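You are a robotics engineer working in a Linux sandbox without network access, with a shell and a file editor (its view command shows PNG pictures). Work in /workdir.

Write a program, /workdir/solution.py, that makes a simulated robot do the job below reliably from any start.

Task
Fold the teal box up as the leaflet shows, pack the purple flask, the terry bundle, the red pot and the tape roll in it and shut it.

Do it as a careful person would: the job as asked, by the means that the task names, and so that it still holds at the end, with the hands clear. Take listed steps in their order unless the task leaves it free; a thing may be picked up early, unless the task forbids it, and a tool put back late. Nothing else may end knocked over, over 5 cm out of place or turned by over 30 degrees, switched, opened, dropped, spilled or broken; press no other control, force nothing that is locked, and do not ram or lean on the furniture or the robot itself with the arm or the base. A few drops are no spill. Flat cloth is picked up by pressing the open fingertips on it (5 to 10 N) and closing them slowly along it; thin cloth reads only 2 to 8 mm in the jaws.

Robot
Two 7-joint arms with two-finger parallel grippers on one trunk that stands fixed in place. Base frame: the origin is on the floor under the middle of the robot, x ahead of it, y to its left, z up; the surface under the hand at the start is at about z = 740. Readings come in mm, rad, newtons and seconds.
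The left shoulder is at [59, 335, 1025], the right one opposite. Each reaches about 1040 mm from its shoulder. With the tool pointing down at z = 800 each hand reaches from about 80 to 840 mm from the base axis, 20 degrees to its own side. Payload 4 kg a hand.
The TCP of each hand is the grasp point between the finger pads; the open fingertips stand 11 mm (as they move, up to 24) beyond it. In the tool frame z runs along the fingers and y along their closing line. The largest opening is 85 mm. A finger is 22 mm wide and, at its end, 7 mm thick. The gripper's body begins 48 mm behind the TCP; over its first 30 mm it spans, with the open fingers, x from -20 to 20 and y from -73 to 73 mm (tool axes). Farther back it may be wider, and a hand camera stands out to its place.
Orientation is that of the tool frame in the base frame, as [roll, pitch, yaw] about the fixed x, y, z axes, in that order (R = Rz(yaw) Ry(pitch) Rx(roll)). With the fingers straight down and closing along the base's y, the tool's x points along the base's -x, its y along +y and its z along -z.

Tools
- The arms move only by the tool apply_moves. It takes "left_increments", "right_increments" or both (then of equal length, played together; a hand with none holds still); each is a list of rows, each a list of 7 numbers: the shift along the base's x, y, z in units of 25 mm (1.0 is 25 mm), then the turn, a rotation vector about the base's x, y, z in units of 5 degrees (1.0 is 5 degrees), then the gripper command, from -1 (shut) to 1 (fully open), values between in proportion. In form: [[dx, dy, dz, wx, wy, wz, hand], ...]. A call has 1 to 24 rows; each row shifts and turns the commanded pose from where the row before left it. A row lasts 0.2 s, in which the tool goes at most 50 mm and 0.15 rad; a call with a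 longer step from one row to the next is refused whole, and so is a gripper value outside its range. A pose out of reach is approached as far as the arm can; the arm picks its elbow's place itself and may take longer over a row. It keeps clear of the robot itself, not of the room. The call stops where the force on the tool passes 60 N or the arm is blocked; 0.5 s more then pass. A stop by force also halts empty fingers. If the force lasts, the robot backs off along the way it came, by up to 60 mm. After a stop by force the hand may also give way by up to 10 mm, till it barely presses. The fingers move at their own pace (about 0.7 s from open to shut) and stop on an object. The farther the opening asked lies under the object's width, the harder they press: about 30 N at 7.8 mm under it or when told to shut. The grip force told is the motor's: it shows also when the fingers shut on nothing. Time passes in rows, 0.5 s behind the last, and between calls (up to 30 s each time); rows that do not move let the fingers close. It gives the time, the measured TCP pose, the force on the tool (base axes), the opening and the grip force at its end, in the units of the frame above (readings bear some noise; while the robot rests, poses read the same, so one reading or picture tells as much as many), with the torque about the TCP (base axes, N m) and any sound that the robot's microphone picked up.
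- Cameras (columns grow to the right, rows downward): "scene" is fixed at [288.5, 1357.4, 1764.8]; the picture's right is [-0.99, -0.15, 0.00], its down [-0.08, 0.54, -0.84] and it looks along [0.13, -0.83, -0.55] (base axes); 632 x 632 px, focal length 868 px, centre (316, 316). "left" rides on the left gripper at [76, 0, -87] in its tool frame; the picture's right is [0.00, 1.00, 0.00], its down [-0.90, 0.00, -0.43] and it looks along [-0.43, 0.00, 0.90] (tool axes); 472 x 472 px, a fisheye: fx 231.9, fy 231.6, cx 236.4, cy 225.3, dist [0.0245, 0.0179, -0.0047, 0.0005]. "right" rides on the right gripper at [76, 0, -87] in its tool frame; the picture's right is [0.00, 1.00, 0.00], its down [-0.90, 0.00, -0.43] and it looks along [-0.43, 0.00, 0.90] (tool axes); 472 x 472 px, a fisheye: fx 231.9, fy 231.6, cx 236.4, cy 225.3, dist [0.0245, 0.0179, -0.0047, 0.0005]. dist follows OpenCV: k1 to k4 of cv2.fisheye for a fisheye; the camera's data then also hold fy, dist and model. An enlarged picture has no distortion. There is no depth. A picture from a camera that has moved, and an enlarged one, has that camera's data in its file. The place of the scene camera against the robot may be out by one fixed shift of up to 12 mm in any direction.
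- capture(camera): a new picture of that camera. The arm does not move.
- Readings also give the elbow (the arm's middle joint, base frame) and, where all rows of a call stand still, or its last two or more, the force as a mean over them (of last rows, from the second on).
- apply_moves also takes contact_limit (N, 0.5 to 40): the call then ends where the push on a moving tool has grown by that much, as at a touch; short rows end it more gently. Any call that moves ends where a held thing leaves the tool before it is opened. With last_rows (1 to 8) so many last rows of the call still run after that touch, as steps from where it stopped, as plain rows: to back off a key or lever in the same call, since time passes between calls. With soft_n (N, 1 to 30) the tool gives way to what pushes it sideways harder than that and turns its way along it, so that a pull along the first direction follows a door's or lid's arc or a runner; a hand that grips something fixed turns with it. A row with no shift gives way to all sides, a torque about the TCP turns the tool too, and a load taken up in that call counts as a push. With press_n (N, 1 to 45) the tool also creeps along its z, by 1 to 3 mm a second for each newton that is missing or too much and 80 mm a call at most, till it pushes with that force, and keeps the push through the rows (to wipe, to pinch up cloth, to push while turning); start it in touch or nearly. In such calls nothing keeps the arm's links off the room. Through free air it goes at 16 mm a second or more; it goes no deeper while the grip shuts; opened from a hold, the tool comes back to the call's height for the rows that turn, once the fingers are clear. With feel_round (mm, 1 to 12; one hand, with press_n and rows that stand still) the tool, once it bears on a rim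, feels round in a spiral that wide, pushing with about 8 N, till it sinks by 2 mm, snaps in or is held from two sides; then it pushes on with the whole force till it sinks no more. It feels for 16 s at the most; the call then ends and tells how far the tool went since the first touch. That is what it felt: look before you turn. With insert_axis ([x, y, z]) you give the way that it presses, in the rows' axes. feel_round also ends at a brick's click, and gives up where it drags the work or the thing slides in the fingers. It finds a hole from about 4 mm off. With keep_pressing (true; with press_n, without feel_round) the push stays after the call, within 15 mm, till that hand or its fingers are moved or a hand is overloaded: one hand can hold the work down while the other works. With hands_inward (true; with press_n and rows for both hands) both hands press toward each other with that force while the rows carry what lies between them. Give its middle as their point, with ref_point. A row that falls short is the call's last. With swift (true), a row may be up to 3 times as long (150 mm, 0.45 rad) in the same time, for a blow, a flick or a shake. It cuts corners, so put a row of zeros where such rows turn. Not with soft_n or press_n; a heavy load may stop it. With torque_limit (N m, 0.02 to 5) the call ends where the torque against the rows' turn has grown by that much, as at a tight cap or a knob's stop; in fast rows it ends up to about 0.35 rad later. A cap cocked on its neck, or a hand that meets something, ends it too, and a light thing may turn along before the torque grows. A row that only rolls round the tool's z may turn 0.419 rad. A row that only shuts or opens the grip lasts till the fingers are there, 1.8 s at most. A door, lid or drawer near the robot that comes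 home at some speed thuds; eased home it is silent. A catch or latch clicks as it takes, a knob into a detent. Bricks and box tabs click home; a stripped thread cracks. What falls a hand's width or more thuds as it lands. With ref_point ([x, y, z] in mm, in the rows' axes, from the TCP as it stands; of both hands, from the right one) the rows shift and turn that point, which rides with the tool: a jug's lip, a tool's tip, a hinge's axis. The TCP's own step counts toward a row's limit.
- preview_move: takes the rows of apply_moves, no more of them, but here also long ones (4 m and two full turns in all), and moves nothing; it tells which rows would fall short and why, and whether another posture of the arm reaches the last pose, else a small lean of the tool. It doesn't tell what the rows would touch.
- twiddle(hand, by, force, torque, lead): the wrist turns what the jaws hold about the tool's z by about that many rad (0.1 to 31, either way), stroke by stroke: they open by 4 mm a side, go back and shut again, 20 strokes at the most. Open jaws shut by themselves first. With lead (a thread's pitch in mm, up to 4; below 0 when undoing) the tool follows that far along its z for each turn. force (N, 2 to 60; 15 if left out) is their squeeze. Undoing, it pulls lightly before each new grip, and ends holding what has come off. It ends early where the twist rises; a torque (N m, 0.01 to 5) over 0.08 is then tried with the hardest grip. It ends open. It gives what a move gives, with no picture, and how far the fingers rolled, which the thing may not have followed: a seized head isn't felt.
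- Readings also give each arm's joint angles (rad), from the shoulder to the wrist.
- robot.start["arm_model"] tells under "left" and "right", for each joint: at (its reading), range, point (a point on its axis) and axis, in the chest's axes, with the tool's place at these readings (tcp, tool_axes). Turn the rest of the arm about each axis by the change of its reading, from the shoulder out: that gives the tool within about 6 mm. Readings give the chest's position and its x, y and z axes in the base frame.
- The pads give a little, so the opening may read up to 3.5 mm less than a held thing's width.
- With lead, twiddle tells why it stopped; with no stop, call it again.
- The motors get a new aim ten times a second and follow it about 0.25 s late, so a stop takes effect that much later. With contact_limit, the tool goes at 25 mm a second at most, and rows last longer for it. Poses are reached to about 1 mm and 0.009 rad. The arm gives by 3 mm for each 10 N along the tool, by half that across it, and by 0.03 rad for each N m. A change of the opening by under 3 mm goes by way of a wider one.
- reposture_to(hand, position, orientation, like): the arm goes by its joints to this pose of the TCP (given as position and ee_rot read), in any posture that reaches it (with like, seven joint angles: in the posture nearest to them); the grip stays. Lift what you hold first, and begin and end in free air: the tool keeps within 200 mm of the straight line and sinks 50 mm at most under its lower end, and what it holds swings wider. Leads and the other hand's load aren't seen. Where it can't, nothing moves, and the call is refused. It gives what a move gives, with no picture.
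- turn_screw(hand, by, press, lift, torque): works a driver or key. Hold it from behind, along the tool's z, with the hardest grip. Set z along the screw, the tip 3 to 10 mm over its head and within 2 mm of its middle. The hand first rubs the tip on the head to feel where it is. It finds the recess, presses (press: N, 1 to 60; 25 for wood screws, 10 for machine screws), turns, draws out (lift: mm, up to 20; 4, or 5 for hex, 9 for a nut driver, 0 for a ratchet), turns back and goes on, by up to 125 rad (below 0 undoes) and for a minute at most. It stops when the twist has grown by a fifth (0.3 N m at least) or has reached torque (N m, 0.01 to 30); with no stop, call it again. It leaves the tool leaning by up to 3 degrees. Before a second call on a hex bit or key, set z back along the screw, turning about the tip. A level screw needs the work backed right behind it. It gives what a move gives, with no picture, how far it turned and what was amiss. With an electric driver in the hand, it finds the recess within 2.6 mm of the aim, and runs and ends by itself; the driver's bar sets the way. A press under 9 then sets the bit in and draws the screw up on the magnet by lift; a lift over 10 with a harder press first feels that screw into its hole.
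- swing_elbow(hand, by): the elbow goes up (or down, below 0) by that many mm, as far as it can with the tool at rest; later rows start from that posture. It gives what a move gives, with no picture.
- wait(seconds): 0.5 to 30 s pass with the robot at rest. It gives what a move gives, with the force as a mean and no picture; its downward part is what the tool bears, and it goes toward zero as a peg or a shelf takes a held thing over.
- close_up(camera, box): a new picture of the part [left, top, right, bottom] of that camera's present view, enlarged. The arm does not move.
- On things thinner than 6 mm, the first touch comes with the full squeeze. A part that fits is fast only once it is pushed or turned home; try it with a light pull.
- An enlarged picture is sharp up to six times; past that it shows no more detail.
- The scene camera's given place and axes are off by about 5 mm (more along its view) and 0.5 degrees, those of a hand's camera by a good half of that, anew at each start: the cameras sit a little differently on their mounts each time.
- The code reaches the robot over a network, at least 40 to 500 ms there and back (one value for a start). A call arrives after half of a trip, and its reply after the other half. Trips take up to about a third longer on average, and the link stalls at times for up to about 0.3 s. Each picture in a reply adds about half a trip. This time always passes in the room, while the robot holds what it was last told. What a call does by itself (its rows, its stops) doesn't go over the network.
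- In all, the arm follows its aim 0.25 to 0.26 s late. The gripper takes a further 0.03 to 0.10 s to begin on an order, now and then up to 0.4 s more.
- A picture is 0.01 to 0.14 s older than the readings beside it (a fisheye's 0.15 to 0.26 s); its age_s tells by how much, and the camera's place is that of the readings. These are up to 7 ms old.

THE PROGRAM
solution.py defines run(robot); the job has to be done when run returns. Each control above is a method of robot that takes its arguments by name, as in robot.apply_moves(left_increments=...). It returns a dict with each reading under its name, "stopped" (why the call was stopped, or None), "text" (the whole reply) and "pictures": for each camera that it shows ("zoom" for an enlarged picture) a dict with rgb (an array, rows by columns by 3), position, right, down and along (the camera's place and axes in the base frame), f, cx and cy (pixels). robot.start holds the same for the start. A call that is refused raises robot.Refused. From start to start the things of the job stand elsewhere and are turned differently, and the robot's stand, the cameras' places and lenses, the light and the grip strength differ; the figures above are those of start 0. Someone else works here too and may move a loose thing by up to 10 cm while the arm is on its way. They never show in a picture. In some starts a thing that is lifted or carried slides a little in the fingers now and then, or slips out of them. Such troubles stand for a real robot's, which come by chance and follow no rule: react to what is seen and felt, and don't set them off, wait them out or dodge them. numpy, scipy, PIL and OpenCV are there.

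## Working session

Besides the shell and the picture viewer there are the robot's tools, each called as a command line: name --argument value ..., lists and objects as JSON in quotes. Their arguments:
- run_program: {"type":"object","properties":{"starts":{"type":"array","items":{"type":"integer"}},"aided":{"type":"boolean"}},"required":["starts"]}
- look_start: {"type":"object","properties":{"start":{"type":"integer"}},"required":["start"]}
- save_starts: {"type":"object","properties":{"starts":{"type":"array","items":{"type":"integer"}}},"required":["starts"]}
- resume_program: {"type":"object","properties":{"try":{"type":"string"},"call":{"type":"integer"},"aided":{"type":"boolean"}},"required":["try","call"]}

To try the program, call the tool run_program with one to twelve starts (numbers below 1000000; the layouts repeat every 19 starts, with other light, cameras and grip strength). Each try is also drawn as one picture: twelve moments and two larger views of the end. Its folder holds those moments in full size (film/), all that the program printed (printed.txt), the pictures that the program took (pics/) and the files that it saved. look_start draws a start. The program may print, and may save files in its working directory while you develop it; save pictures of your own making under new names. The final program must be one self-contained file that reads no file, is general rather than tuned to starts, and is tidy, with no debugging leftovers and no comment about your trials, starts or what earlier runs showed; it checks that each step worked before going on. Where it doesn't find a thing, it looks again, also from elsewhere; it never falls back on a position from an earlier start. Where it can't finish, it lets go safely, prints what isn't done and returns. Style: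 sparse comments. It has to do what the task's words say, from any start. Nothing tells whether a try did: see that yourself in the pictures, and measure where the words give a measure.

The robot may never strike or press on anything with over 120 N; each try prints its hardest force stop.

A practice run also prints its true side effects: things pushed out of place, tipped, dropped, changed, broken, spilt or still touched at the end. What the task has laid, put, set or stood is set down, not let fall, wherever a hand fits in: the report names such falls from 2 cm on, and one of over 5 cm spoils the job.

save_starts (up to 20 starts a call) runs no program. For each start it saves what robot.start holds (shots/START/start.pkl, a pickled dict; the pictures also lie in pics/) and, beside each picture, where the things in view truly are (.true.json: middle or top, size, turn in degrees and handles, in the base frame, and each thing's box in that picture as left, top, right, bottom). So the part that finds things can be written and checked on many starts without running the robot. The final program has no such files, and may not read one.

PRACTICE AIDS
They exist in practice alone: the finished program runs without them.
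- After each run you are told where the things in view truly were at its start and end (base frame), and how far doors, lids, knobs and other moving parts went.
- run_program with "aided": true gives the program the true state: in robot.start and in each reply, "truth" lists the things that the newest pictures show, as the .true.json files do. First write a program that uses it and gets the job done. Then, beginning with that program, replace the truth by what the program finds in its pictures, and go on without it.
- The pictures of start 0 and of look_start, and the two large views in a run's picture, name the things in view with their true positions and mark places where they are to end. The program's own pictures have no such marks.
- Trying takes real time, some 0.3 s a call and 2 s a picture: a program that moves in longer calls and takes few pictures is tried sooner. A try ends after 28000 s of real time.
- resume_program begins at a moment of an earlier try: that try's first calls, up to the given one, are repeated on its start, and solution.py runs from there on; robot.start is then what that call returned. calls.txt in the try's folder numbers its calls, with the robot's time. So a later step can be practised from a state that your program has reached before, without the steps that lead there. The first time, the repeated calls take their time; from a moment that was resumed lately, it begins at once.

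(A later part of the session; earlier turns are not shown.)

run_program --starts '[5,0]' --aided true

```text
start 5: the program ran to its end; ended at 771 s after 367 calls; force stops 0; side effects: none; picture: runs/038_start5/film.png
truly, at the start (base frame, mm): teal box middle [433.0, -179.0, 741.0], turned 168.0 degrees; purple flask middle [395.0, 160.0, 753.0], turned 9.0 degrees; teal box inside top [432.0, -180.0, 743.0], turned 168.0 degrees; terry bundle middle [531.0, 292.0, 754.0], turned -31.0 degrees; red pot middle [445.0, 83.0, 752.0], turned 166.0 degrees; tape roll middle [569.0, 190.0, 749.0], turned 38.0 degrees; teal box back wall middle [408.0, -291.0, 741.0], turned to -0.0 degrees (shut 90.0, open 0.0); teal box right side middle [326.0, -155.0, 741.0], turned to 0.0 degrees (shut 90.0, open 0.0); teal box left side middle [540.0, -202.0, 741.0], turned to 0.0 degrees (shut 90.0, open 0.0); teal box front wall middle [458.0, -67.0, 741.0], turned to -0.0 degrees (shut 90.0, open 0.0); teal box right back ear middle [301.0, -267.0, 741.0], turned to 0.0 degrees (shut 90.0, open 0.0); leaflet middle [682.0, -230.0, 873.0], turned -91.0 degrees; teal box left back ear middle [515.0, -314.0, 741.0], turned to 0.0 degrees (shut 90.0, open 0.0); teal box wall top middle [464.0, -38.0, 741.0], turned to -0.0 degrees (shut 90.0, open 0.0); teal box right front ear middle [351.0, -43.0, 741.0], turned to -0.0 degrees (shut 90.0, open 0.0); teal box inner wall middle [470.0, -11.0, 741.0], turned to 0.0 degrees (shut 90.0, open 0.0)
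truly, at the end (base frame, mm): teal box middle [380.0, -232.0, 741.0], turned -172.0 degrees; purple flask middle [340.0, -216.0, 756.0], turned 101.0 degrees; teal box inside top [380.0, -233.0, 743.0], turned -172.0 degrees; terry bundle middle [419.0, -266.0, 757.0], turned -81.0 degrees; red pot middle [363.0, -290.0, 755.0], turned -118.0 degrees; tape roll middle [400.0, -186.0, 752.0], turned 98.0 degrees; teal box wall top middle [368.0, -146.0, 793.0], turned to 82.6 degrees (shut 90.0, open 0.0); teal box right front ear middle [313.0, -154.0, 768.0], turned to 89.6 degrees (shut 90.0, open 0.0); teal box inner wall middle [369.0, -150.0, 768.0], turned to 96.5 degrees (shut 90.0, open 0.0); teal box front wall middle [368.0, -143.0, 767.0], turned to 89.5 degrees (shut 90.0, open 0.0); teal box right side middle [297.0, -244.0, 767.0], turned to 88.9 degrees (shut 90.0, open 0.0); teal box lid flap middle [420.0, -510.0, 874.0], turned to 49.5 degrees (shut 90.0, open 0.0); teal box left side middle [464.0, -220.0, 767.0], turned to 88.9 degrees (shut 90.0, open 0.0); teal box right back ear middle [337.0, -326.0, 768.0], turned to 86.4 degrees (shut 90.0, open 0.0); teal box left back ear middle [448.0, -310.0, 768.0], turned to 86.5 degrees (shut 90.0, open 0.0); teal box back wall middle [396.0, -341.0, 755.0], turned to 31.6 degrees (shut 90.0, open 0.0)
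truly, parts that move: teal box back wall turns from 90 (shut) to 0 (open) degrees: -0 at the start, -0.6 to 31.8 on the way, 31.6 at the end; teal box right side turns from 90 (shut) to 0 (open) degrees: 0 at the start, 0 to 144.1 on the way, 88.9 at the end; teal box left side turns from 90 (shut) to 0 (open) degrees: 0 at the start, 0 to 144.8 on the way, 88.9 at the end; teal box front wall turns from 90 (shut) to 0 (open) degrees: -0 at the start, -0 to 90.5 on the way, 89.5 at the end; teal box right back ear turns from 90 (shut) to 0 (open) degrees: 0 at the start, -22.2 to 163.8 on the way, 86.4 at the end; teal box left back ear turns from 90 (shut) to 0 (open) degrees: 0 at the start, -24.1 to 164.1 on the way, 86.5 at the end; teal box wall top turns from 90 (shut) to 0 (open) degrees: -0 at the start, -1.6 to 98 on the way, 82.6 at the end; teal box right front ear turns from 90 (shut) to 0 (open) degrees: -0 at the start, -22.2 to 165.5 on the way, 89.6 at the end
look round @0   @9 [433.0 -178.2 -12.5] edge 247.0 leaf [586 -223] -1.5 212 things 4 [0.7 1.1 -2.1 -0.2 -0.2 0.0] [0.2 -0.8 3.0 -0.2 -0.2 0.3]
near side @9   drag [-11 -34 17] got [-7 -31 15] at [426 -210 2]
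   @41 est s-=86 e--=-10 e-+=-10 s-=86
far side @41   drag [-41 -54 6] got [-33 -52 5] at [394 -261 6]
   @73 est s+=86 e+-=-11 e++=-11 s+=86
back ears @73   @86 e--=87 s-=84
   @96 e+-=87 s+=84
front ears @96   @112 e-+=88
   @122 e++=90
front wall @122   @130 est front=4 ERR[-0.1 3.2 0.2] tilt0
   hold 34 grip 10 [0 6 3] [1 -1 1] [-0 -1 -0] [0 8 2] [0 3 0]
   @144 est front=48 front=47 inner=8 s+=87 s-=86 top=43
   heard click, click call 157
   @166 est front=90 front=89 inner=92 top=87
near wing @166   drag [-11 30 1] got [-13 29 1] at [378 -230 8]
   @184 s+=89 s-=89
   hold 19 grip 12 [-13 -1 3] [0 1 0] [0 0 0] [-11 -1 2] [0 1 -1] [0 -1 0] [-5 1 0] [-5 -0 -2]
   @206 est w-=93 w-=93
far wing @206   @229 est w+=96 w+=95
flap @229   @253 est flap=74 flap=74
raise the back wall @253   @260 inner=95 ERR[-0.7 1.8 0.1] tilt0
   @272 est back=31 flap=50 top=84
pack the purple flask @272   in purpl[-33 22 16] astray 3
pack the terry bundle @288   in purpl[-33 22 16] terry[34 -40 17] astray 2
pack the red pot @305   in purpl[-33 22 16] terry[35 -40 17] red p[-25 -55 15] astray 1
pack the tape roll @321   in purpl[-37 21 16] terry[34 -40 17] red p[-25 -55 15] tape [26 42 12] astray 0
shut the lid @337   @342 est back=31 est lid=0
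  TROUBLE right hand out of reach, approached as far as the arm can @ 345 shut [1147, 1247, 711]
   @352 est back=31 est lid=0
  TROUBLE right hand out of reach, approached as far as the arm can @ 355 shut [1147, 1247, 711]
   @362 est back=31 est lid=-0
  TROUBLE right hand out of reach, approached as far as the arm can @ 365 shut [1147, 1247, 711]
end 367 770.6

start 0: the program ran to its end; ended at 416 s after 169 calls; force stops 0; side effects: none; picture: runs/038_start0/film.png
truly, at the start (base frame, mm): teal box middle [414.0, -186.0, 741.0], turned -176.0 degrees; purple flask middle [436.0, 111.0, 753.0], turned 8.0 degrees; teal box inside top [414.0, -187.0, 743.0], turned -176.0 degrees; terry bundle middle [442.0, 251.0, 754.0], turned 179.0 degrees; red pot middle [566.0, 131.0, 752.0], turned 152.0 degrees; tape roll middle [775.0, 137.0, 749.0], turned 11.0 degrees; teal box left side middle [523.0, -178.0, 741.0], turned to 0.0 degrees (shut 90.0, open 0.0); teal box left back ear middle [532.0, -291.0, 741.0], turned to 0.0 degrees (shut 90.0, open 0.0); teal box back wall middle [423.0, -300.0, 741.0], turned to -0.0 degrees (shut 90.0, open 0.0); teal box left front ear middle [515.0, -63.0, 741.0], turned to -0.0 degrees (shut 90.0, open 0.0); teal box left lid wing middle [530.0, -405.0, 741.0], turned to 0.0 degrees (shut 90.0, open 0.0); leaflet middle [784.0, -147.0, 873.0], turned -105.0 degrees; teal box front wall middle [405.0, -71.0, 741.0], turned to -0.0 degrees (shut 90.0, open 0.0); teal box lid middle [431.0, -409.0, 741.0], turned to 0.0 degrees (shut 90.0, open 0.0); teal box wall top middle [403.0, -43.0, 741.0], turned to -0.0 degrees (shut 90.0, open 0.0); teal box right side middle [305.0, -194.0, 741.0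], turned to -0.0 degrees (shut 90.0, open 0.0)
truly, at the end (base frame, mm): teal box middle [426.0, -183.0, 741.0], turned -176.0 degrees; purple flask middle [436.0, 111.0, 753.0], turned 8.0 degrees; teal box inside top [426.0, -185.0, 743.0], turned -176.0 degrees; terry bundle middle [442.0, 251.0, 754.0], turned 179.0 degrees; red pot middle [566.0, 131.0, 752.0], turned 152.0 degrees; tape roll middle [775.0, 137.0, 749.0], turned 11.0 degrees; teal box inner wall middle [414.0, -18.0, 773.0], turned to 1.4 degrees (shut 90.0, open 0.0); teal box wall top middle [416.0, -44.0, 761.0], turned to 1.9 degrees (shut 90.0, open 0.0); teal box right side middle [339.0, -190.0, 767.0], turned to 82.1 degrees (shut 90.0, open 0.0); teal box right back ear middle [373.0, -274.0, 771.0], turned to 88.2 degrees (shut 90.0, open 0.0); teal box left side middle [512.0, -177.0, 767.0], turned to 85.1 degrees (shut 90.0, open 0.0); teal box left back ear middle [490.0, -266.0, 769.0], turned to 87.0 degrees (shut 90.0, open 0.0); teal box right front ear middle [361.0, -101.0, 771.0], turned to 87.1 degrees (shut 90.0, open 0.0); teal box left front ear middle [476.0, -93.0, 769.0], turned to 88.2 degrees (shut 90.0, open 0.0); teal box front wall middle [418.0, -70.0, 751.0], turned to 21.0 degrees (shut 90.0, open 0.0); teal box back wall middle [434.0, -298.0, 742.0], turned to 0.1 degrees (shut 90.0, open 0.0)
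truly, parts that move: teal box left side turns from 90 (shut) to 0 (open) degrees: 0 at the start, 0 to 145.3 on the way, 85.1 at the end; teal box left back ear turns from 90 (shut) to 0 (open) degrees: 0 at the start, -25.3 to 163.7 on the way, 87 at the end; teal box back wall turns from 90 (shut) to 0 (open) degrees: -0 at the start, -0 to 0.3 on the way, 0.1 at the end; teal box left front ear turns from 90 (shut) to 0 (open) degrees: -0 at the start, -25.4 to 163.3 on the way, 88.2 at the end; teal box left lid wing turns from 90 (shut) to 0 (open) degrees: 0 at the start, 0 to 0.1 on the way, 0.1 at the end; teal box front wall turns from 90 (shut) to 0 (open) degrees: -0 at the start, -0 to 44.2 on the way, 21 at the end; teal box lid turns from 90 (shut) to 0 (open) degrees: 0 at the start, -0.2 to 0 on the way, -0.2 at the end; teal box wall top turns from 90 (shut) to 0 (open) degrees: -0 at the start, -0.9 to 11.6 on the way, 1.9 at the end
look round @0   @9 [413.6 -185.1 4.3] edge 298.0 leaf [683 -159] -15.0 246 things 4 [0.8 1.1 -1.0 0.0 -0.2 0.1] [-0.2 -1.8 2.2 -0.1 -0.1 0.1]
near side @9   @32 est s-=85 s-=84
far side @32   @55 est s+=86 e+-=-12 e++=-12 s+=86
back ears @55   drag [16 7 -0] got [13 3 -1] at [426 -181 4]
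   @77 e--=88
   @87 e+-=87 s+=84
front ears @87   @96 ERR[-0.2 1.8 0.1] tilt0
   @103 e-+=87 s-=82
   @106 ERR[-1.0 1.5 0.1] tilt0
   @113 e++=88 ERR[0.5 1.8 0.2] tilt0
front wall @113   @121 est front=4 ERR[-0.3 3.5 0.1] tilt0
   hold 37 grip 10 [-2 5 0] [0 1 1] [-0 -0 0] [-0 10 5] [-1 -1 0] [0 0 -1] [-1 5 3] [1 2 -2]
  TROUBLE the fingers slid off the edge @ 131 fold_front [954, 903, 1257]
   @139 est front=4 front=9 ERR[0.0 -1.5 0.1] tilt0
   hold 38 grip 10 [2 6 1] [-1 2 -1] [0 -0 0] [0 9 3] [-1 1 -1] [-1 1 0] [0 3 1] [-0 2 0]
  TROUBLE the fingers slid off the edge @ 149 fold_front [954, 903, 1257]
   @157 est front=4 front=17 ERR[1.7 -8.1 0.3] tilt0
   hold 37 grip 10 [1 17 6] [-0 2 -1] [0 -0 -0] [-2 19 7] [-1 1 -0] [0 -0 -0] [-2 17 7] [-0 2 -0]
  TROUBLE the fingers slid off the edge @ 167 fold_front [954, 903, 1257]
end 169 415.9
```

```bash
cd /workdir; ls; wc -l src/*.py dev/*; cat src/a_geo.py src/b_see.py
```

```text
__pycache__
dev
fitc.py
flat.pkl
geo.py
kin.py
last.sh
lg.py
mk.py
mk.sh
mont.py
pics
rect.py
replay.py
runs
shots
solution.py
src
start0
t2.py
t3.py
t4.py
t5.py
t6.py
t_flat.py
  104 src/a_geo.py
  177 src/b_see.py
   83 src/c_room.py
  135 src/d_arms.py
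  111 src/e_plan.py
  585 src/f_job.py
   26 src/g_run.py
    5 dev/e1.py
  116 dev/lib.py
  136 dev/ops.py
  103 dev/tail.py
 1581 total
"""Fold the teal mailer box, pack four things in it and shut it.

Lengths are in mm and angles in degrees. The box frame has u across the blank
(away from the robot), v toward the front wall and z up from the table.
"""
from itertools import product

import cv2
import numpy as np
from scipy.optimize import least_squares
from scipy.spatial.transform import Rotation

TABLE = 740.
Z = np.array([0., 0., 1.])
HANDS = ('left', 'right')


class Trouble(Exception):
    """A step did not go as it should."""


def ray(angle):
    return np.array([np.cos(np.radians(angle)), np.sin(np.radians(angle))])


def spin(axis, angle):
    return cv2.Rodrigues(np.asarray(axis, float) * np.radians(angle))[0]


def to_base(place, points):
    """Points of a frame lying on the table at (x, y, yaw), in the base frame."""
    return np.asarray(points, float) @ spin(Z, place[2]).T + [place[0], place[1], TABLE]


def from_base(place, points):
    return (np.asarray(points, float) - [place[0], place[1], TABLE]) @ spin(Z, place[2])


def along(corners, step):
    """Points round a closed outline, at most `step` apart."""
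    corners = np.array(corners, float)
    return np.vstack([np.linspace(a, b, int(np.linalg.norm(b - a) // step) + 1, endpoint=False)
                      for a, b in zip(corners, np.roll(corners, -1, 0))])


def blank_panels():
    """name: (parent, point on the hinge, direction away from it, outline), as the blank lies flat."""
    def both(half):
        return half + [(-u, v) for u, v in half[::-1]]

    panels = {
        'base': (None, (0, 0), (0, 1), both([(84, -89), (84, 89)])),
        'front': ('base', (0, 89), (0, 1), both([(84, 89), (84, 140.3)])),
        'top': ('front', (0, 140.3), (0, 1), both([(80.5, 140.3), (80.5, 147)])),
        'inner': ('top', (0, 147), (0, 1), both([(80.5, 147), (78, 195), (62, 195), (60, 198), (32, 198), (30, 195)])),
        'back': ('base', (0, -89), (0, -1), both([(84, -140), (84, -89)])),
        'lid': ('back', (0, -140), (0, -1), both([(79.5, -308), (79.5, -140)])),
        'flap': ('lid', (0, -308), (0, -1), both([(63, -351), (75, -308)])),
    }
    wing = [(79.5, -146.5), (86.5, -147.5), (96.5, -154.5), (109.5, -171.5), (122, -192), (122, -285), (79.5, -302)]
    ear = [(86.5, 86), (133.2, 86), (133.2, 126), (123, 145), (86.5, 145)]
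    for su in (-1, 1):
        side = [(84, -86), (135, -86), (135, 86), (84, 86)]
        panels['side', su] = ('base', (84 * su, 0), (su, 0), np.multiply(side, (su, 1)))
        panels['wing', su] = ('lid', (79.5 * su, 0), (su, 0), np.multiply(wing, (su, 1)))
        for sv in (-1, 1):
            panels['ear', su, sv] = (('side', su), (0, 86 * sv), (0, sv), np.multiply(ear, (su, sv)))
    return {name: (parent, np.r_[hinge, 1.5], np.r_[out, 0.], np.insert(along(outline, 7), 2, 1.5, axis=1))
            for name, (parent, hinge, out, outline) in panels.items()}


PANELS = blank_panels()


def panel_frames(place, folds):
    frames = {None: (spin(Z, place[2]), np.array([place[0], place[1], TABLE]))}
    for name, (parent, hinge, out, _) in PANELS.items():
        turn, shift = frames[parent]
        fold = spin((out[1], -out[0], 0), folds.get(name, 0.))
        frames[name] = (turn @ fold, shift + turn @ (hinge - fold @ hinge))
    return frames


def thing_shapes():
    """name: (length, width, height, convex parts), with the origin under the place to grip."""
    def block(x0, x1, half, z0, z1, bevel):
        return np.array([(x + sx * bevel * (k != 0), sy * (half - bevel * (k != 1)), z + sz * bevel * (k != 2))
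                         for x, sx in ((x0, 1), (x1, -1)) for sy in (-1, 1) for z, sz in ((z0, 1), (z1, -1))
                         for k in range(3)])

    def drum(radius, height):
        return np.array([(*radius * ray(a), z) for a in range(0, 360, 20) for z in (0, height)])

    return {
        'purple flask': (88, 36, 26, [block(-36, 34, 18, 0, 26, 3), block(34, 52, 10, 3, 23, 3)]),
        'terry bundle': (80, 36, 28, [block(-40, 40, 18, 0, 28, 6)]),
        'red pot': (43, 43, 24, [drum(21.5, 24)]),
        'tape roll': (50, 50, 19, [drum(25, 19)]),
    }


THINGS = thing_shapes()


# ---------------------------------------------------------------- seeing

def chroma(rgb):
    logs = np.log(rgb + 6)
    return logs[..., 0] - logs[..., 1], logs[..., 1] - logs[..., 2]


class Camera:
    """What is learnt about a hand's camera: the error of its mount and the colour it gives the table."""

    def __init__(self, picture):
        self.error = np.zeros(6)
        rgb = cv2.blur(picture['rgb'].astype(np.float32), (5, 5))
        red, yellow = chroma(rgb)
        wood = (red + yellow > .25) & (yellow < .6) & (red > 0) & (rgb[..., 1] > 45)
        self.wood = np.median(red[wood]), np.median(yellow[wood])


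class View:
    """A hand camera's picture, with its colours measured against the table's."""

    def __init__(self, camera, picture):
        self.error, self.picture = camera.error, picture
        self.axes = np.array([picture[k] for k in ('right', 'down', 'along')], float)
        rgb = cv2.GaussianBlur(picture['rgb'].astype(np.float32), (0, 0), .7)
        self.light = rgb.mean(2)
        self.red, self.yellow = np.array(chroma(rgb)) - np.reshape(camera.wood, (2, 1, 1))
        self.teal = (self.red < -.55) & (self.yellow > -.4) & (self.light > 15)
        self.table = (np.hypot(self.red, self.yellow) < .14) & (self.light > 22)
        # Zero on wood and on dark things alike, so that half its height marks the card's edge.
        self.card = rgb[..., 1] - rgb[..., 0] * np.exp(-camera.wood[0])
        self.votes = cv2.resize(self.teal.astype(np.float32) - self.table, None, fx=.5, fy=.5,
                                interpolation=cv2.INTER_AREA)

    @property
    def eye(self):
        return self.picture['position'] + self.error[:3] @ self.axes

    def project(self, points):
        c = self.picture
        d = (points - self.eye) @ self.axes.T @ spin(self.error[3:], 1)
        r = np.hypot(d[..., 0], d[..., 1]) + 1e-9
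        t = np.minimum(np.arctan2(r, d[..., 2]), 1.6)
        t = t * np.polyval([*c['dist'][::-1], 1], t * t)
        return d[..., :2] * (t / r)[..., None] * (c['f'], c['fy']) + (c['cx'] - .5, c['cy'] - .5)

    @staticmethod
    def sample(image, pixels):
        pixels = pixels.astype(np.float32)
        return cv2.remap(image.astype(np.float32), pixels[..., 0], pixels[..., 1], cv2.INTER_LINEAR)

    def paint(self, outlines, scale=1.):
        mask = np.zeros(np.int32(np.multiply(self.light.shape, scale)), np.uint8)
        for outline in outlines:
            cv2.fillPoly(mask, [np.int32(((outline + .5) * scale - .5) * 16)], 1, shift=4)
        return mask

    def faces(self, frames):
        """The outline of the face that each panel turns to the camera, flat and in the picture."""
        flat, placed = {}, []
        for name, (_, hinge, _, outline) in PANELS.items():
            turn, shift = frames[name]
            flat[name] = outline + 1.5 * Z * np.sign((self.eye - turn @ hinge - shift) @ turn[:, 2])
            placed.append(flat[name] @ turn.T + shift)
        ends = np.cumsum([len(p) for p in placed])[:-1]
        return flat, np.split(self.project(np.vstack(placed)), ends)

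    def agreement(self, frames):
        """Teal less wood inside the box's silhouette."""
        return float((self.paint(self.faces(frames)[1], .5) * self.votes).sum())

    def rim(self, points):
        """How plainly a brown cut edge runs through these points, with teal on both sides of it."""
        line = self.project(points)
        run = line[-1] - line[0]
        across = line[:, None] + np.arange(-8, 9)[:, None] * run[::-1] * (1, -1) / np.linalg.norm(run)
        red = self.sample(self.red, across).mean(0)
        return red[7:10].max() - max(red[:4].mean(), red[-4:].mean())

    def edges(self, frames, reach):
        """Where the silhouette is found along its normals: (panel, points, pixels, normals)."""
        flat, outlines = self.faces(frames)
        mask = self.paint(outlines)
        steps = np.arange(-reach - 3, reach + 7.1, .5)
        found = []
        for (name, points), line in zip(flat.items(), outlines):
            ahead = np.roll(line, -1, 0)
            middle, run = (line + ahead) / 2, ahead - line
            normal = run[:, ::-1] * (1, -1) / (np.linalg.norm(run, axis=1)[:, None] + 1e-9)
            normal *= np.sign(cv2.contourArea(line.astype(np.float32), True))
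            clear = self.sample(mask, middle[:, None] + normal[:, None] * np.array([[2.5], [6.]])).max(1) < .1
            across = middle[:, None] + normal[:, None] * steps[:, None]
            teal, table, card = (self.sample(image, across) for image in (self.teal, self.table, self.card))
            hits = []
            for i in np.flatnonzero(clear):
                ends = [k for k in np.flatnonzero((teal[i, :-1] > .5) & (teal[i, 1:] <= .5))
                        if 6 <= k < len(steps) - 14 and teal[i, k - 6:k].min() > .5
                        and table[i, k + 4:k + 14].mean() > .5]
                if ends:
                    k = min(ends, key=lambda k: abs(steps[k]))
                    level = card[i, k - 6:k + 7] / card[i, k - 6:k - 3].mean()
                    offset = steps[k - 6] - .25 + .5 * np.clip(2 * level - .5, 0, 1).sum()
                    hits.append((i, offset))
            if hits:
                i, offset = np.array(hits).T
                i = i.astype(int)
                found.append((name, (points + np.roll(points, -1, 0))[i] / 2,
                              middle[i] + normal[i] * offset[:, None], normal[i]))
        return found


def climb(score, start, step, rounds=4):
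    """Pattern search for the highest score, halving the steps each round."""
    best, top = np.array(start, float), score(start)
    moves = np.vstack([np.diag(step), -np.diag(step)])
    for _ in range(rounds):
        for _ in range(12):
            scores = [score(best + m) for m in moves]
            if max(scores) <= top:
                break
            best, top = best + moves[np.argmax(scores)], max(scores)
        moves = moves / 2
    return best, top


def search_box(views, folds, round_about, span):
    def score(place):
        frames = panel_frames(place, folds)
        return sum(view.agreement(frames) for view in views)

    grid = np.stack(np.meshgrid(*(np.linspace(-s, s, 5) for s in span)), -1).reshape(-1, 3) + round_about
    seeds = sorted(grid, key=score)[-3:]
    return max((climb(score, seed, (24, 24, 8)) for seed in seeds), key=lambda found: found[1])[0]


def fit_box(views, place, folds, loose=(), errors=()):
    """Fit the box's place, its `loose` folds and the camera `errors` (in place) to the silhouettes.

    Returns the place, the folds, the place's standard deviations and the number of edge points that agree.
    """
    def unpack(x):
        for error, value in zip(errors, x[3 + len(loose):].reshape(-1, 6)):
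            error[:] = value
        return panel_frames(x[:3], {**folds, **dict(zip(loose, x[3:]))})

    def misses(x, edges):
        frames = unpack(x)
        out = [np.zeros(0)]
        for view, found in zip(views, edges):
            if found:
                points = np.vstack([p @ frames[name][0].T + frames[name][1] for name, p, _, _ in found])
                pixels, normals = (np.vstack([f[k] for f in found]) for k in (2, 3))
                out.append(((view.project(points) - pixels) * normals).sum(1))
        return np.concatenate(out)

    prior = np.r_[place, [folds.get(name, 0.) for name in loose], np.zeros(6 * len(errors))]
    slack = np.r_[10, 10, 5, [8] * len(loose), [2, 2, 2, .25, .25, .25] * len(errors)]
    x = np.r_[prior[:3 + len(loose)], np.ravel(errors)]
    for reach in (12, 7, 4, 3, 3):
        edges = [view.edges(unpack(x), reach) for view in views]
        weight = 1 / np.hypot(1, misses(x, edges) * 5 / reach)
        fit = least_squares(lambda x: np.r_[misses(x, edges) * weight, (x - prior) / slack], x, max_nfev=4)
        x = fit.x
    spread = np.sqrt(np.diag(np.linalg.inv(fit.jac.T @ fit.jac))[:3])
    return x[:3], {**folds, **dict(zip(loose, x[3:]))}, spread, int((abs(misses(x, edges)) < 1.2).sum())




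def ear_angle(view, place, folds, su, sv):
    """The angle of an ear that stands over the blank, or 0 if its rim isn't seen there."""
    def plainness(angle):
        turn, shift = panel_frames(place, {**folds, ('ear', su, sv): angle})['ear', su, sv]
        return view.rim(np.linspace((133.2 * su, 102 * sv, 1.5), (133.2 * su, 126 * sv, 1.5), 24) @ turn.T + shift)

    angle = max(range(30, 140, 4), key=plainness)
    return float(angle) if plainness(angle) > .25 else 0.
```

```bash
cd /workdir; cat src/c_room.py src/d_arms.py src/e_plan.py
```

```text
GRID = np.stack(np.meshgrid(np.arange(120., 1000., 3.), np.arange(-720., 680., 3.), [TABLE], indexing='ij'), -1)[:, :, 0]


def from_above(view, image, height=0.):
    return view.sample(image, view.project(GRID + height * Z))


def thing_colour(view, name):
    """The pixels of a thing's own colour, and the least share of its silhouette that they fill."""
    red, yellow = view.red, view.yellow
    colour, share = {
        'purple flask': ((yellow < -.45) & (red > -.2), .15),
        'terry bundle': ((yellow < -.39) & (red < -.7), .25),
        'red pot': ((red > .2) & (yellow < .4), .07),
        'tape roll': ((yellow > .22) & (red < .2), .3),
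    }[name]
    return colour & (view.light > 30), share


def find_thing(views, name, floor=0., near=None):
    """Where a thing lies, as (x, y, yaw), or None if it isn't plainly seen."""
    length, width, height, parts = THINGS[name]
    colours, shares = zip(*(thing_colour(view, name) for view in views))
    votes = [np.select([colour, view.table | view.teal, view.light > 110], [1., -1., .3]).astype(np.float32)
             for view, colour in zip(views, colours)]

    def masks(place):
        for view in views:
            outlines = [view.project(to_base(place, part + floor * Z)).astype(np.float32) for part in parts]
            yield view.paint([cv2.convexHull(outline)[:, 0] for outline in outlines])

    def score(place):
        return sum(float((mask * vote).sum()) for mask, vote in zip(masks(place), votes))

    if near is None:
        seen = sum(from_above(view, colour, floor + height / 2) for view, colour in zip(views, colours))
        near = GRID.reshape(-1, 3)[cv2.GaussianBlur(seen, (0, 0), length / 9).argmax()]
    seeds = [(near[0], near[1], yaw) for yaw in (range(0, 360, 45) if length > width else [0])]
    place = max((climb(score, seed, (8, 8, 16), 2) for seed in seeds), key=lambda found: found[1])[0]
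    place = climb(score, place, (2, 2, 4), 3)[0]
    for mask, colour, vote in zip(masks(place), colours, votes):
        inside = mask > 0
        if inside.sum() > 100 and colour[inside].mean() > shares[0] and (vote[inside] < 0).mean() < .36:
            return place
    return None


def find_table_edge(views, beyond):
    """The x at which the smooth table gives way to the floor, coming from x = `beyond` toward the robot."""
    rough, count = 0., 0.
    for view in views:
        plain = (np.hypot(view.red, view.yellow) < .22) & (view.light > 12)
        plain = cv2.erode(from_above(view, plain), np.ones((5, 5))) > .9
        look = from_above(view, np.log(view.light + 1) - view.red - view.yellow)
        rough = rough + (plain * (abs(np.gradient(look, axis=0)) > .035)).sum(1)
        count = count + plain.sum(1)
    xs = GRID[:, 0, 0]
    edges = xs[(xs < beyond) & (count > 100) & (rough > .35 * count)]
    return edges.max() - 5 if len(edges) else None


def find_leaflet(views, beyond):
    """The leaflet's foot as (middle, direction away from the robot, half its length), or None."""
    paper = sum(from_above(view, (view.red + view.yellow < -.2) & (view.red > -.4)
                           & (view.light > .8 * np.median(view.light[view.table])), 3) for view in views) > .5
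    paper &= GRID[..., 0] > beyond
    paper = cv2.morphologyEx(paper.astype(np.uint8), cv2.MORPH_OPEN, np.ones((3, 3)))
    _, labels, stats, _ = cv2.connectedComponentsWithStats(paper)
    paper = (paper > 0) & (stats[labels, cv2.CC_STAT_AREA] > 600)
    columns = np.flatnonzero(paper.any(0))
    front = GRID[paper.argmax(0)[columns], columns, :2]
    front = front[(front[:, 0] < 880) & (front[:, 1] < 330)]
    if len(front) < 40:
        return None
    lines = [(angle, depth) for angle in np.arange(-30, 30.5, .5) for depth in (front @ ray(angle))[::4]]
    angle, depth = max(lines, key=lambda line: (abs(front @ ray(line[0]) - line[1]) < 3).sum())
    run = front[abs(front @ ray(angle) - depth) < 4] @ ray(angle + 90)
    if len(run) < 40:
        return None
    half = max(np.ptp(run) / 2, 420 - np.ptp(run) / 2)
    return depth * ray(angle) + (run.max() + run.min()) / 2 * ray(angle + 90), angle, half


# ---------------------------------------------------------------- moving

ORIGIN = (0., 0., 0.)
ROLL_RANGE = (-205, 135)
WRIST_BEHIND_TIP = 333.


def pose(u, v, z, az, lean=(0, 0), w=0, push=(0, 0, 0)):
    """A hand's pose: its fingertips, the side its camera is on, its lean, its opening, and the push (N) it gives."""
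    return np.array([u, v, z, az, *lean, w, *push], float)


def raised(p, z):
    return np.r_[p[:2], z, p[3:7], 0, 0, 0]


def tool_axes(p):
    return spin((-p[5], p[4], 0), 1) @ spin(Z, p[3]) @ np.diag([1., -1., -1.])


def aside(p, y):
    """The pose shifted along the closing line of its fingers."""
    return np.r_[p[:3] + y * tool_axes(p)[:, 1], p[3:]]


def tip_length(w):
    return np.sqrt(57.5 ** 2 - (w / 2 - 5.7) ** 2) - 33


def hand_points(p):
    """Corners of the fingers, the knuckles, the body and the camera."""
    half = p[6] / 2
    corners = [(11, half + 7, 0), (-11, half + 7, 0), (11, half + 14, -24), (-11, half + 14, -24),
               (20, min(half + 26, 73), -51), (-20, min(half + 26, 73), -51), (100, 25, -95), (-58, 65, -100)]
    return np.array([(x, y * s, z) for x, y, z in corners for s in (-1, 1)]) @ tool_axes(p).T + p[:3]


class Arms:
    """Moves the hands through poses that are given in a frame lying on the table."""

    def __init__(self, robot):
        self.robot, self.now, self.model = robot, robot.start, robot.start['arm_model']
        self.clicks = 0
        self.aim = {hand: np.r_[0, 0, 0, az, 0, 0, min(self.opening(hand), 85.)] for hand, az in zip(HANDS, (-180, 180))}
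        self.shoulder = {hand: np.add(self.model[hand]['point'][1], self.now['chest position']) for hand in HANDS}
        for hand in HANDS:
            self.resync(hand)

    def note(self, reply):
        self.now = reply
        self.clicks += str(reply.get('heard', '')).count('click')

    def wait(self, seconds):
        self.note(self.robot.wait(seconds=seconds))

    def opening(self, hand):
        return self.now[hand + '_opening']

    def force(self, hand, place=ORIGIN):
        return np.array(self.now.get(hand + '_mean force', self.now[hand + '_ft_force'])) @ spin(Z, place[2])

    def measured(self, hand):
        axes = Rotation.from_euler('xyz', self.now[hand + '_ee_rot']).as_matrix()
        az, w = self.aim[hand][[3, 6]]
        up = -axes[:, 2]
        lean = up[:2] * np.degrees(1 / np.sinc(np.arccos(min(up[2], 1.)) / np.pi))
        x = spin((-lean[1], lean[0], 0), -1) @ axes[:, 0]
        az += (np.degrees(np.arctan2(x[1], x[0])) - az + 180) % 360 - 180
        return np.r_[self.now[hand + '_position'] + axes[:, 2] * tip_length(w), az, lean, w]

    def resync(self, hand):
        self.aim[hand] = self.measured(hand)

    def where(self, hand, place=ORIGIN):
        """The measured fingertips with the commanded turn and opening."""
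        aim = self.aim[hand]
        lean = np.r_[aim[4:6], 0] @ spin(Z, place[2])
        return pose(*from_base(place, self.measured(hand)[:3]), aim[3] - place[2], lean[:2], aim[6])

    def give(self, hand):
        """How far the fingertips give way for each newton, in the arm's present posture."""
        model, tip = self.model[hand], self.measured(hand)
        turn, shift, levers = np.eye(3), np.array(self.now['chest position'], float), []
        for axis, point, zero, angle in zip(model['axis'], model['point'], model['at'], self.now[hand + '_joint angles']):
            levers.append(np.cross(turn @ axis, tip[:3] - turn @ point - shift))
            joint = spin(axis, np.degrees(angle - zero))
            turn, shift = turn @ joint, shift + turn @ (point - joint @ point)
        levers, z = np.array(levers), tool_axes(tip)[:, 2]
        return levers.T @ levers / 1e6 + .18 * np.eye(3) + .12 * np.outer(z, z)

    def move(self, place, step=30., still=0, touch=None, **ways):
        """Play each named hand's poses, then `still` rows at rest. With `touch` (N), tells whether it touched."""
        def tcp(p):
            axes = tool_axes(p)
            return p[:3] - axes[:, 2] * tip_length(p[6]), axes

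        turn, goals = spin(Z, place[2]), {}
        for hand, way in ways.items():
            give = self.give(hand) @ turn
            goals[hand] = [np.r_[to_base(place, p[:3]) + give @ p[7:], p[3] + place[2], turn[:2, :2] @ p[4:6], p[6]]
                           for p in np.atleast_2d(way)]
        paths = {hand: [self.aim[hand]] for hand in ways}
        for i in range(max(map(len, goals.values())) + still):
            legs = {hand: (paths[hand][-1], way[min(i, len(way) - 1)]) for hand, way in goals.items()}
            count = max(max(np.linalg.norm(tcp(b)[0] - tcp(a)[0]) / step, np.linalg.norm(b[3:6] - a[3:6]) / 7.5)
                        for a, b in legs.values())
            for hand, (a, b) in legs.items():
                paths[hand] += list(np.linspace(a, b, max(int(np.ceil(count - 1e-6)), 1) + 1)[1:])
        rows = {}
        for hand, path in paths.items():
            tcps = [tcp(p) for p in path]
            rows[hand] = [np.r_[(b[0] - a[0]) / 25, Rotation.from_matrix(b[1] @ a[1].T).as_rotvec(degrees=True) / 5,
                                np.clip(p[6] / 42.5 - 1, -1, 1)].round(5).tolist()
                          for a, b, p in zip(tcps, tcps[1:], path[1:])]
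        total = min(map(len, rows.values()))
        for first in range(0, total, 24):
            options = {hand + '_increments': rows[hand][first:first + 24] for hand in ways}
            if touch:
                options['contact_limit'] = touch
            try:
                self.note(self.robot.apply_moves(**options))
            except self.robot.Refused as refusal:
                raise Trouble(f'a move was refused: {refusal}')
            for hand in ways:
                self.aim[hand] = paths[hand][min(first + 24, total)]
            halt = self.now['stopped'] or next((key for key in self.now if 'out of reach' in key), None)
            if halt:
                for hand in ways:
                    self.resync(hand)
                if touch and self.now['stopped']:
                    return True
                raise Trouble(halt)
        return False


# ---------------------------------------------------------------- where the box has to lie

class Crease:
    """A flat panel that the right fingers lift by its edge while the left ones hold the blank down."""

    def __init__(self, hinge, out, width, holder=None, overfold=0, dwell=0, least=0):
        self.hinge, self.out, self.width = np.array(hinge, float), np.array(out, float), width
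        self.holder, self.overfold, self.dwell, self.least = holder, overfold, dwell, least
        self.az = np.degrees(np.arctan2(out[1], out[0]))

    def finger(self, reach, z, inward=0., upward=0.):
        """The right hand with the face of its shut fingers `reach` from the hinge."""
        return pose(*(self.hinge + self.out * (reach + 11)), z, self.az, push=(*(-inward * self.out), upward))


CREASES = {
    ('side', -1): Crease((-84, 40), (-1, 0), 51, pose(46, 40, 3, 0, (8, 20)), 148, 12, 78),
    ('side', 1): Crease((84, 40), (1, 0), 51, pose(-46, 40, 3, -180, (-8, 20)), 148, 12, 78),
    ('wing', -1): Crease((-79.5, -230), (-1, 0), 42.5, pose(28, -230, 4.5, 0, (-3, 33)), 165, 3, 86),
    ('wing', 1): Crease((79.5, -230), (1, 0), 42.5, pose(-28, -230, 4.5, -180, (-10, 33)), 165, 3, 86),
    'flap': Crease((0, -308), (0, -1), 43, pose(0, -185, 4, -180, (-8, 28)), 130, 1, 55),
}
FRONT = Crease((0, 89), (0, 1), 106)
BACK_HOLD = pose(0, -35, 3, -90, (0, -15))
MIDDLE_HOLD = pose(0, 5, 7, -90, (0, -28))
FRONT_HOLD = pose(0, 40, 3, -180, (0, 20))
STEP_POSES = {
    **{name: [('left', crease.holder), ('right', crease.finger(crease.width + 6, 0)), ('right', crease.finger(-40, 15))]
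       for name, crease in CREASES.items()},
    'back ears': [('left', FRONT_HOLD)] + [('right', pose(u, -141, 11, -90, (0, -8), 10)) for u in (-130, 130)],
    'front ears': [('right', BACK_HOLD)] + [('left', pose(u, v, 11, 90, (0, 8), 10))
                                            for u, v in ((-130, 141), (130, 141), (80, 62))],
    'front wall': [('left', pose(0, 212, 0, 90)), ('left', pose(0, 60, 48, 90)), ('left', pose(48, 86, 13, 0, (8, 0)))],
    'lid': [('right', pose(0, -320, 20, 180, (0, -25), 36)), ('left', pose(40, -50, 5, -90, w=50))],
}
BEFORE_LATCH = [('side', -1), ('side', 1), 'back ears', 'front ears', 'front wall']
AFTER_LATCH = [('wing', -1), ('wing', 1), 'flap', 'lid']
PLACES = np.stack(np.meshgrid(np.arange(320., 640, 6), np.arange(-280., 61, 17), np.arange(-24., 17, 4)), -1).reshape(-1, 3)


def carry(places, points):
    """Box points in the base frame, for many places at once."""
    points = np.atleast_2d(points)
    flat = (points[:, 0] + 1j * points[:, 1]) * np.exp(1j * np.radians(places[:, 2:])) + places[:, :1] + 1j * places[:, 1:2]
    return np.stack([flat.real, flat.imag, 0 * flat.real + points[:, 2] + TABLE], -1)


def discs(name, place):
    """Centres and radius of the discs that cover a thing."""
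    length, width = THINGS[name][:2]
    if length == width:
        return np.array([place[:2]]), width / 2
    return place[:2] + np.outer([-1, 0, 1], ray(place[2])) * (length - width + 8) / 2, width / 2 + 4


def crowding(step, places, name, spot):
    """The gap between a thing and the ground that a step needs."""
    zones = ((160, -385, 160), (82, 0, 230)) if step in BEFORE_LATCH else ((160, -385, -140), (105, -140, 125))
    centres, radius = discs(name, spot)
    local = (centres @ [1, 1j] - places[:, :1] - 1j * places[:, 1:2]) * np.exp(-1j * np.radians(places[:, 2:]))
    gaps = [np.hypot(np.maximum(abs(local.real) - half, 0), local.imag - np.clip(local.imag, back, front))
            for half, back, front in zones]
    return np.min(gaps, axis=(0, 2)) - radius


class Room:
    """The table's near edge, the leaflet and the shoulders, and the margins that they leave."""

    def __init__(self, edge, leaflet, shoulder):
        self.edge, self.leaflet, self.shoulder = edge, leaflet, shoulder

    def leaflet_gap(self, points):
        middle, angle, half = self.leaflet
        flat = points[..., :2] - middle
        return np.maximum(.72 * (points[..., 2] - TABLE) - flat @ ray(angle), abs(flat @ ray(angle + 90)) - half - 5).min(-1)

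    def stretch(self, hand, places, p):
        wrist = carry(places, p[:3] - WRIST_BEHIND_TIP * tool_axes(p)[:, 2])[:, 0]
        return np.linalg.norm(wrist - self.shoulder[hand], axis=1)

    def pose_margin(self, hand, places, p):
        stretch = self.stretch(hand, places, p)
        return np.min([718 - stretch, stretch - 250, self.leaflet_gap(carry(places, hand_points(p))) - 5], axis=0)

    def margin(self, step, places, folds):
        frames = panel_frames(ORIGIN, folds)
        card = np.vstack([panel[3][::4] @ frames[name][0].T + frames[name][1] for name, panel in PANELS.items()])
        resting = [(-84, 89, 0), (-84, -89, 0), (-55, -300, 0)]
        margins = [self.pose_margin(hand, places, p) for hand, p in STEP_POSES[step]]
        margins += [self.leaflet_gap(carry(places, card - TABLE * Z)) - 8, carry(places, resting)[..., 0].min(1) - self.edge - 10]
        if step in CREASES:
            # The fingers must come down clearly on the table or clearly off it.
            crease = CREASES[step]
            rim = carry(places, np.r_[crease.hinge + crease.out * (crease.width + 5), 0])[:, 0, 0]
            margins.append(abs(rim - self.edge) - 13)
        return np.min(margins, axis=0)

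    def best_place(self, step, place, folds, things):
        """Where this step, and if possible the following ones, has most room."""
        group = BEFORE_LATCH if step in BEFORE_LATCH else AFTER_LATCH
        cost = -4 * np.minimum(self.margin(step, PLACES, folds), 10)
        for later in group[group.index(step):]:
            cost -= 1.5 * np.clip(self.margin(later, PLACES, folds), -12, 12)
            if later in CREASES:
                cost += .06 * np.maximum(self.stretch('left', PLACES, CREASES[later].holder) - 560, 0)
        for name, spot in things.items():
            cost += 25 * (crowding(step, PLACES, name, spot) < 14)
        cost += .02 * np.hypot(*(PLACES[:, :2] - place[:2]).T) + .1 * abs(PLACES[:, 2] - place[2]) + .15 * abs(PLACES[:, 2] + 4)
        return PLACES[cost.argmin()]
```

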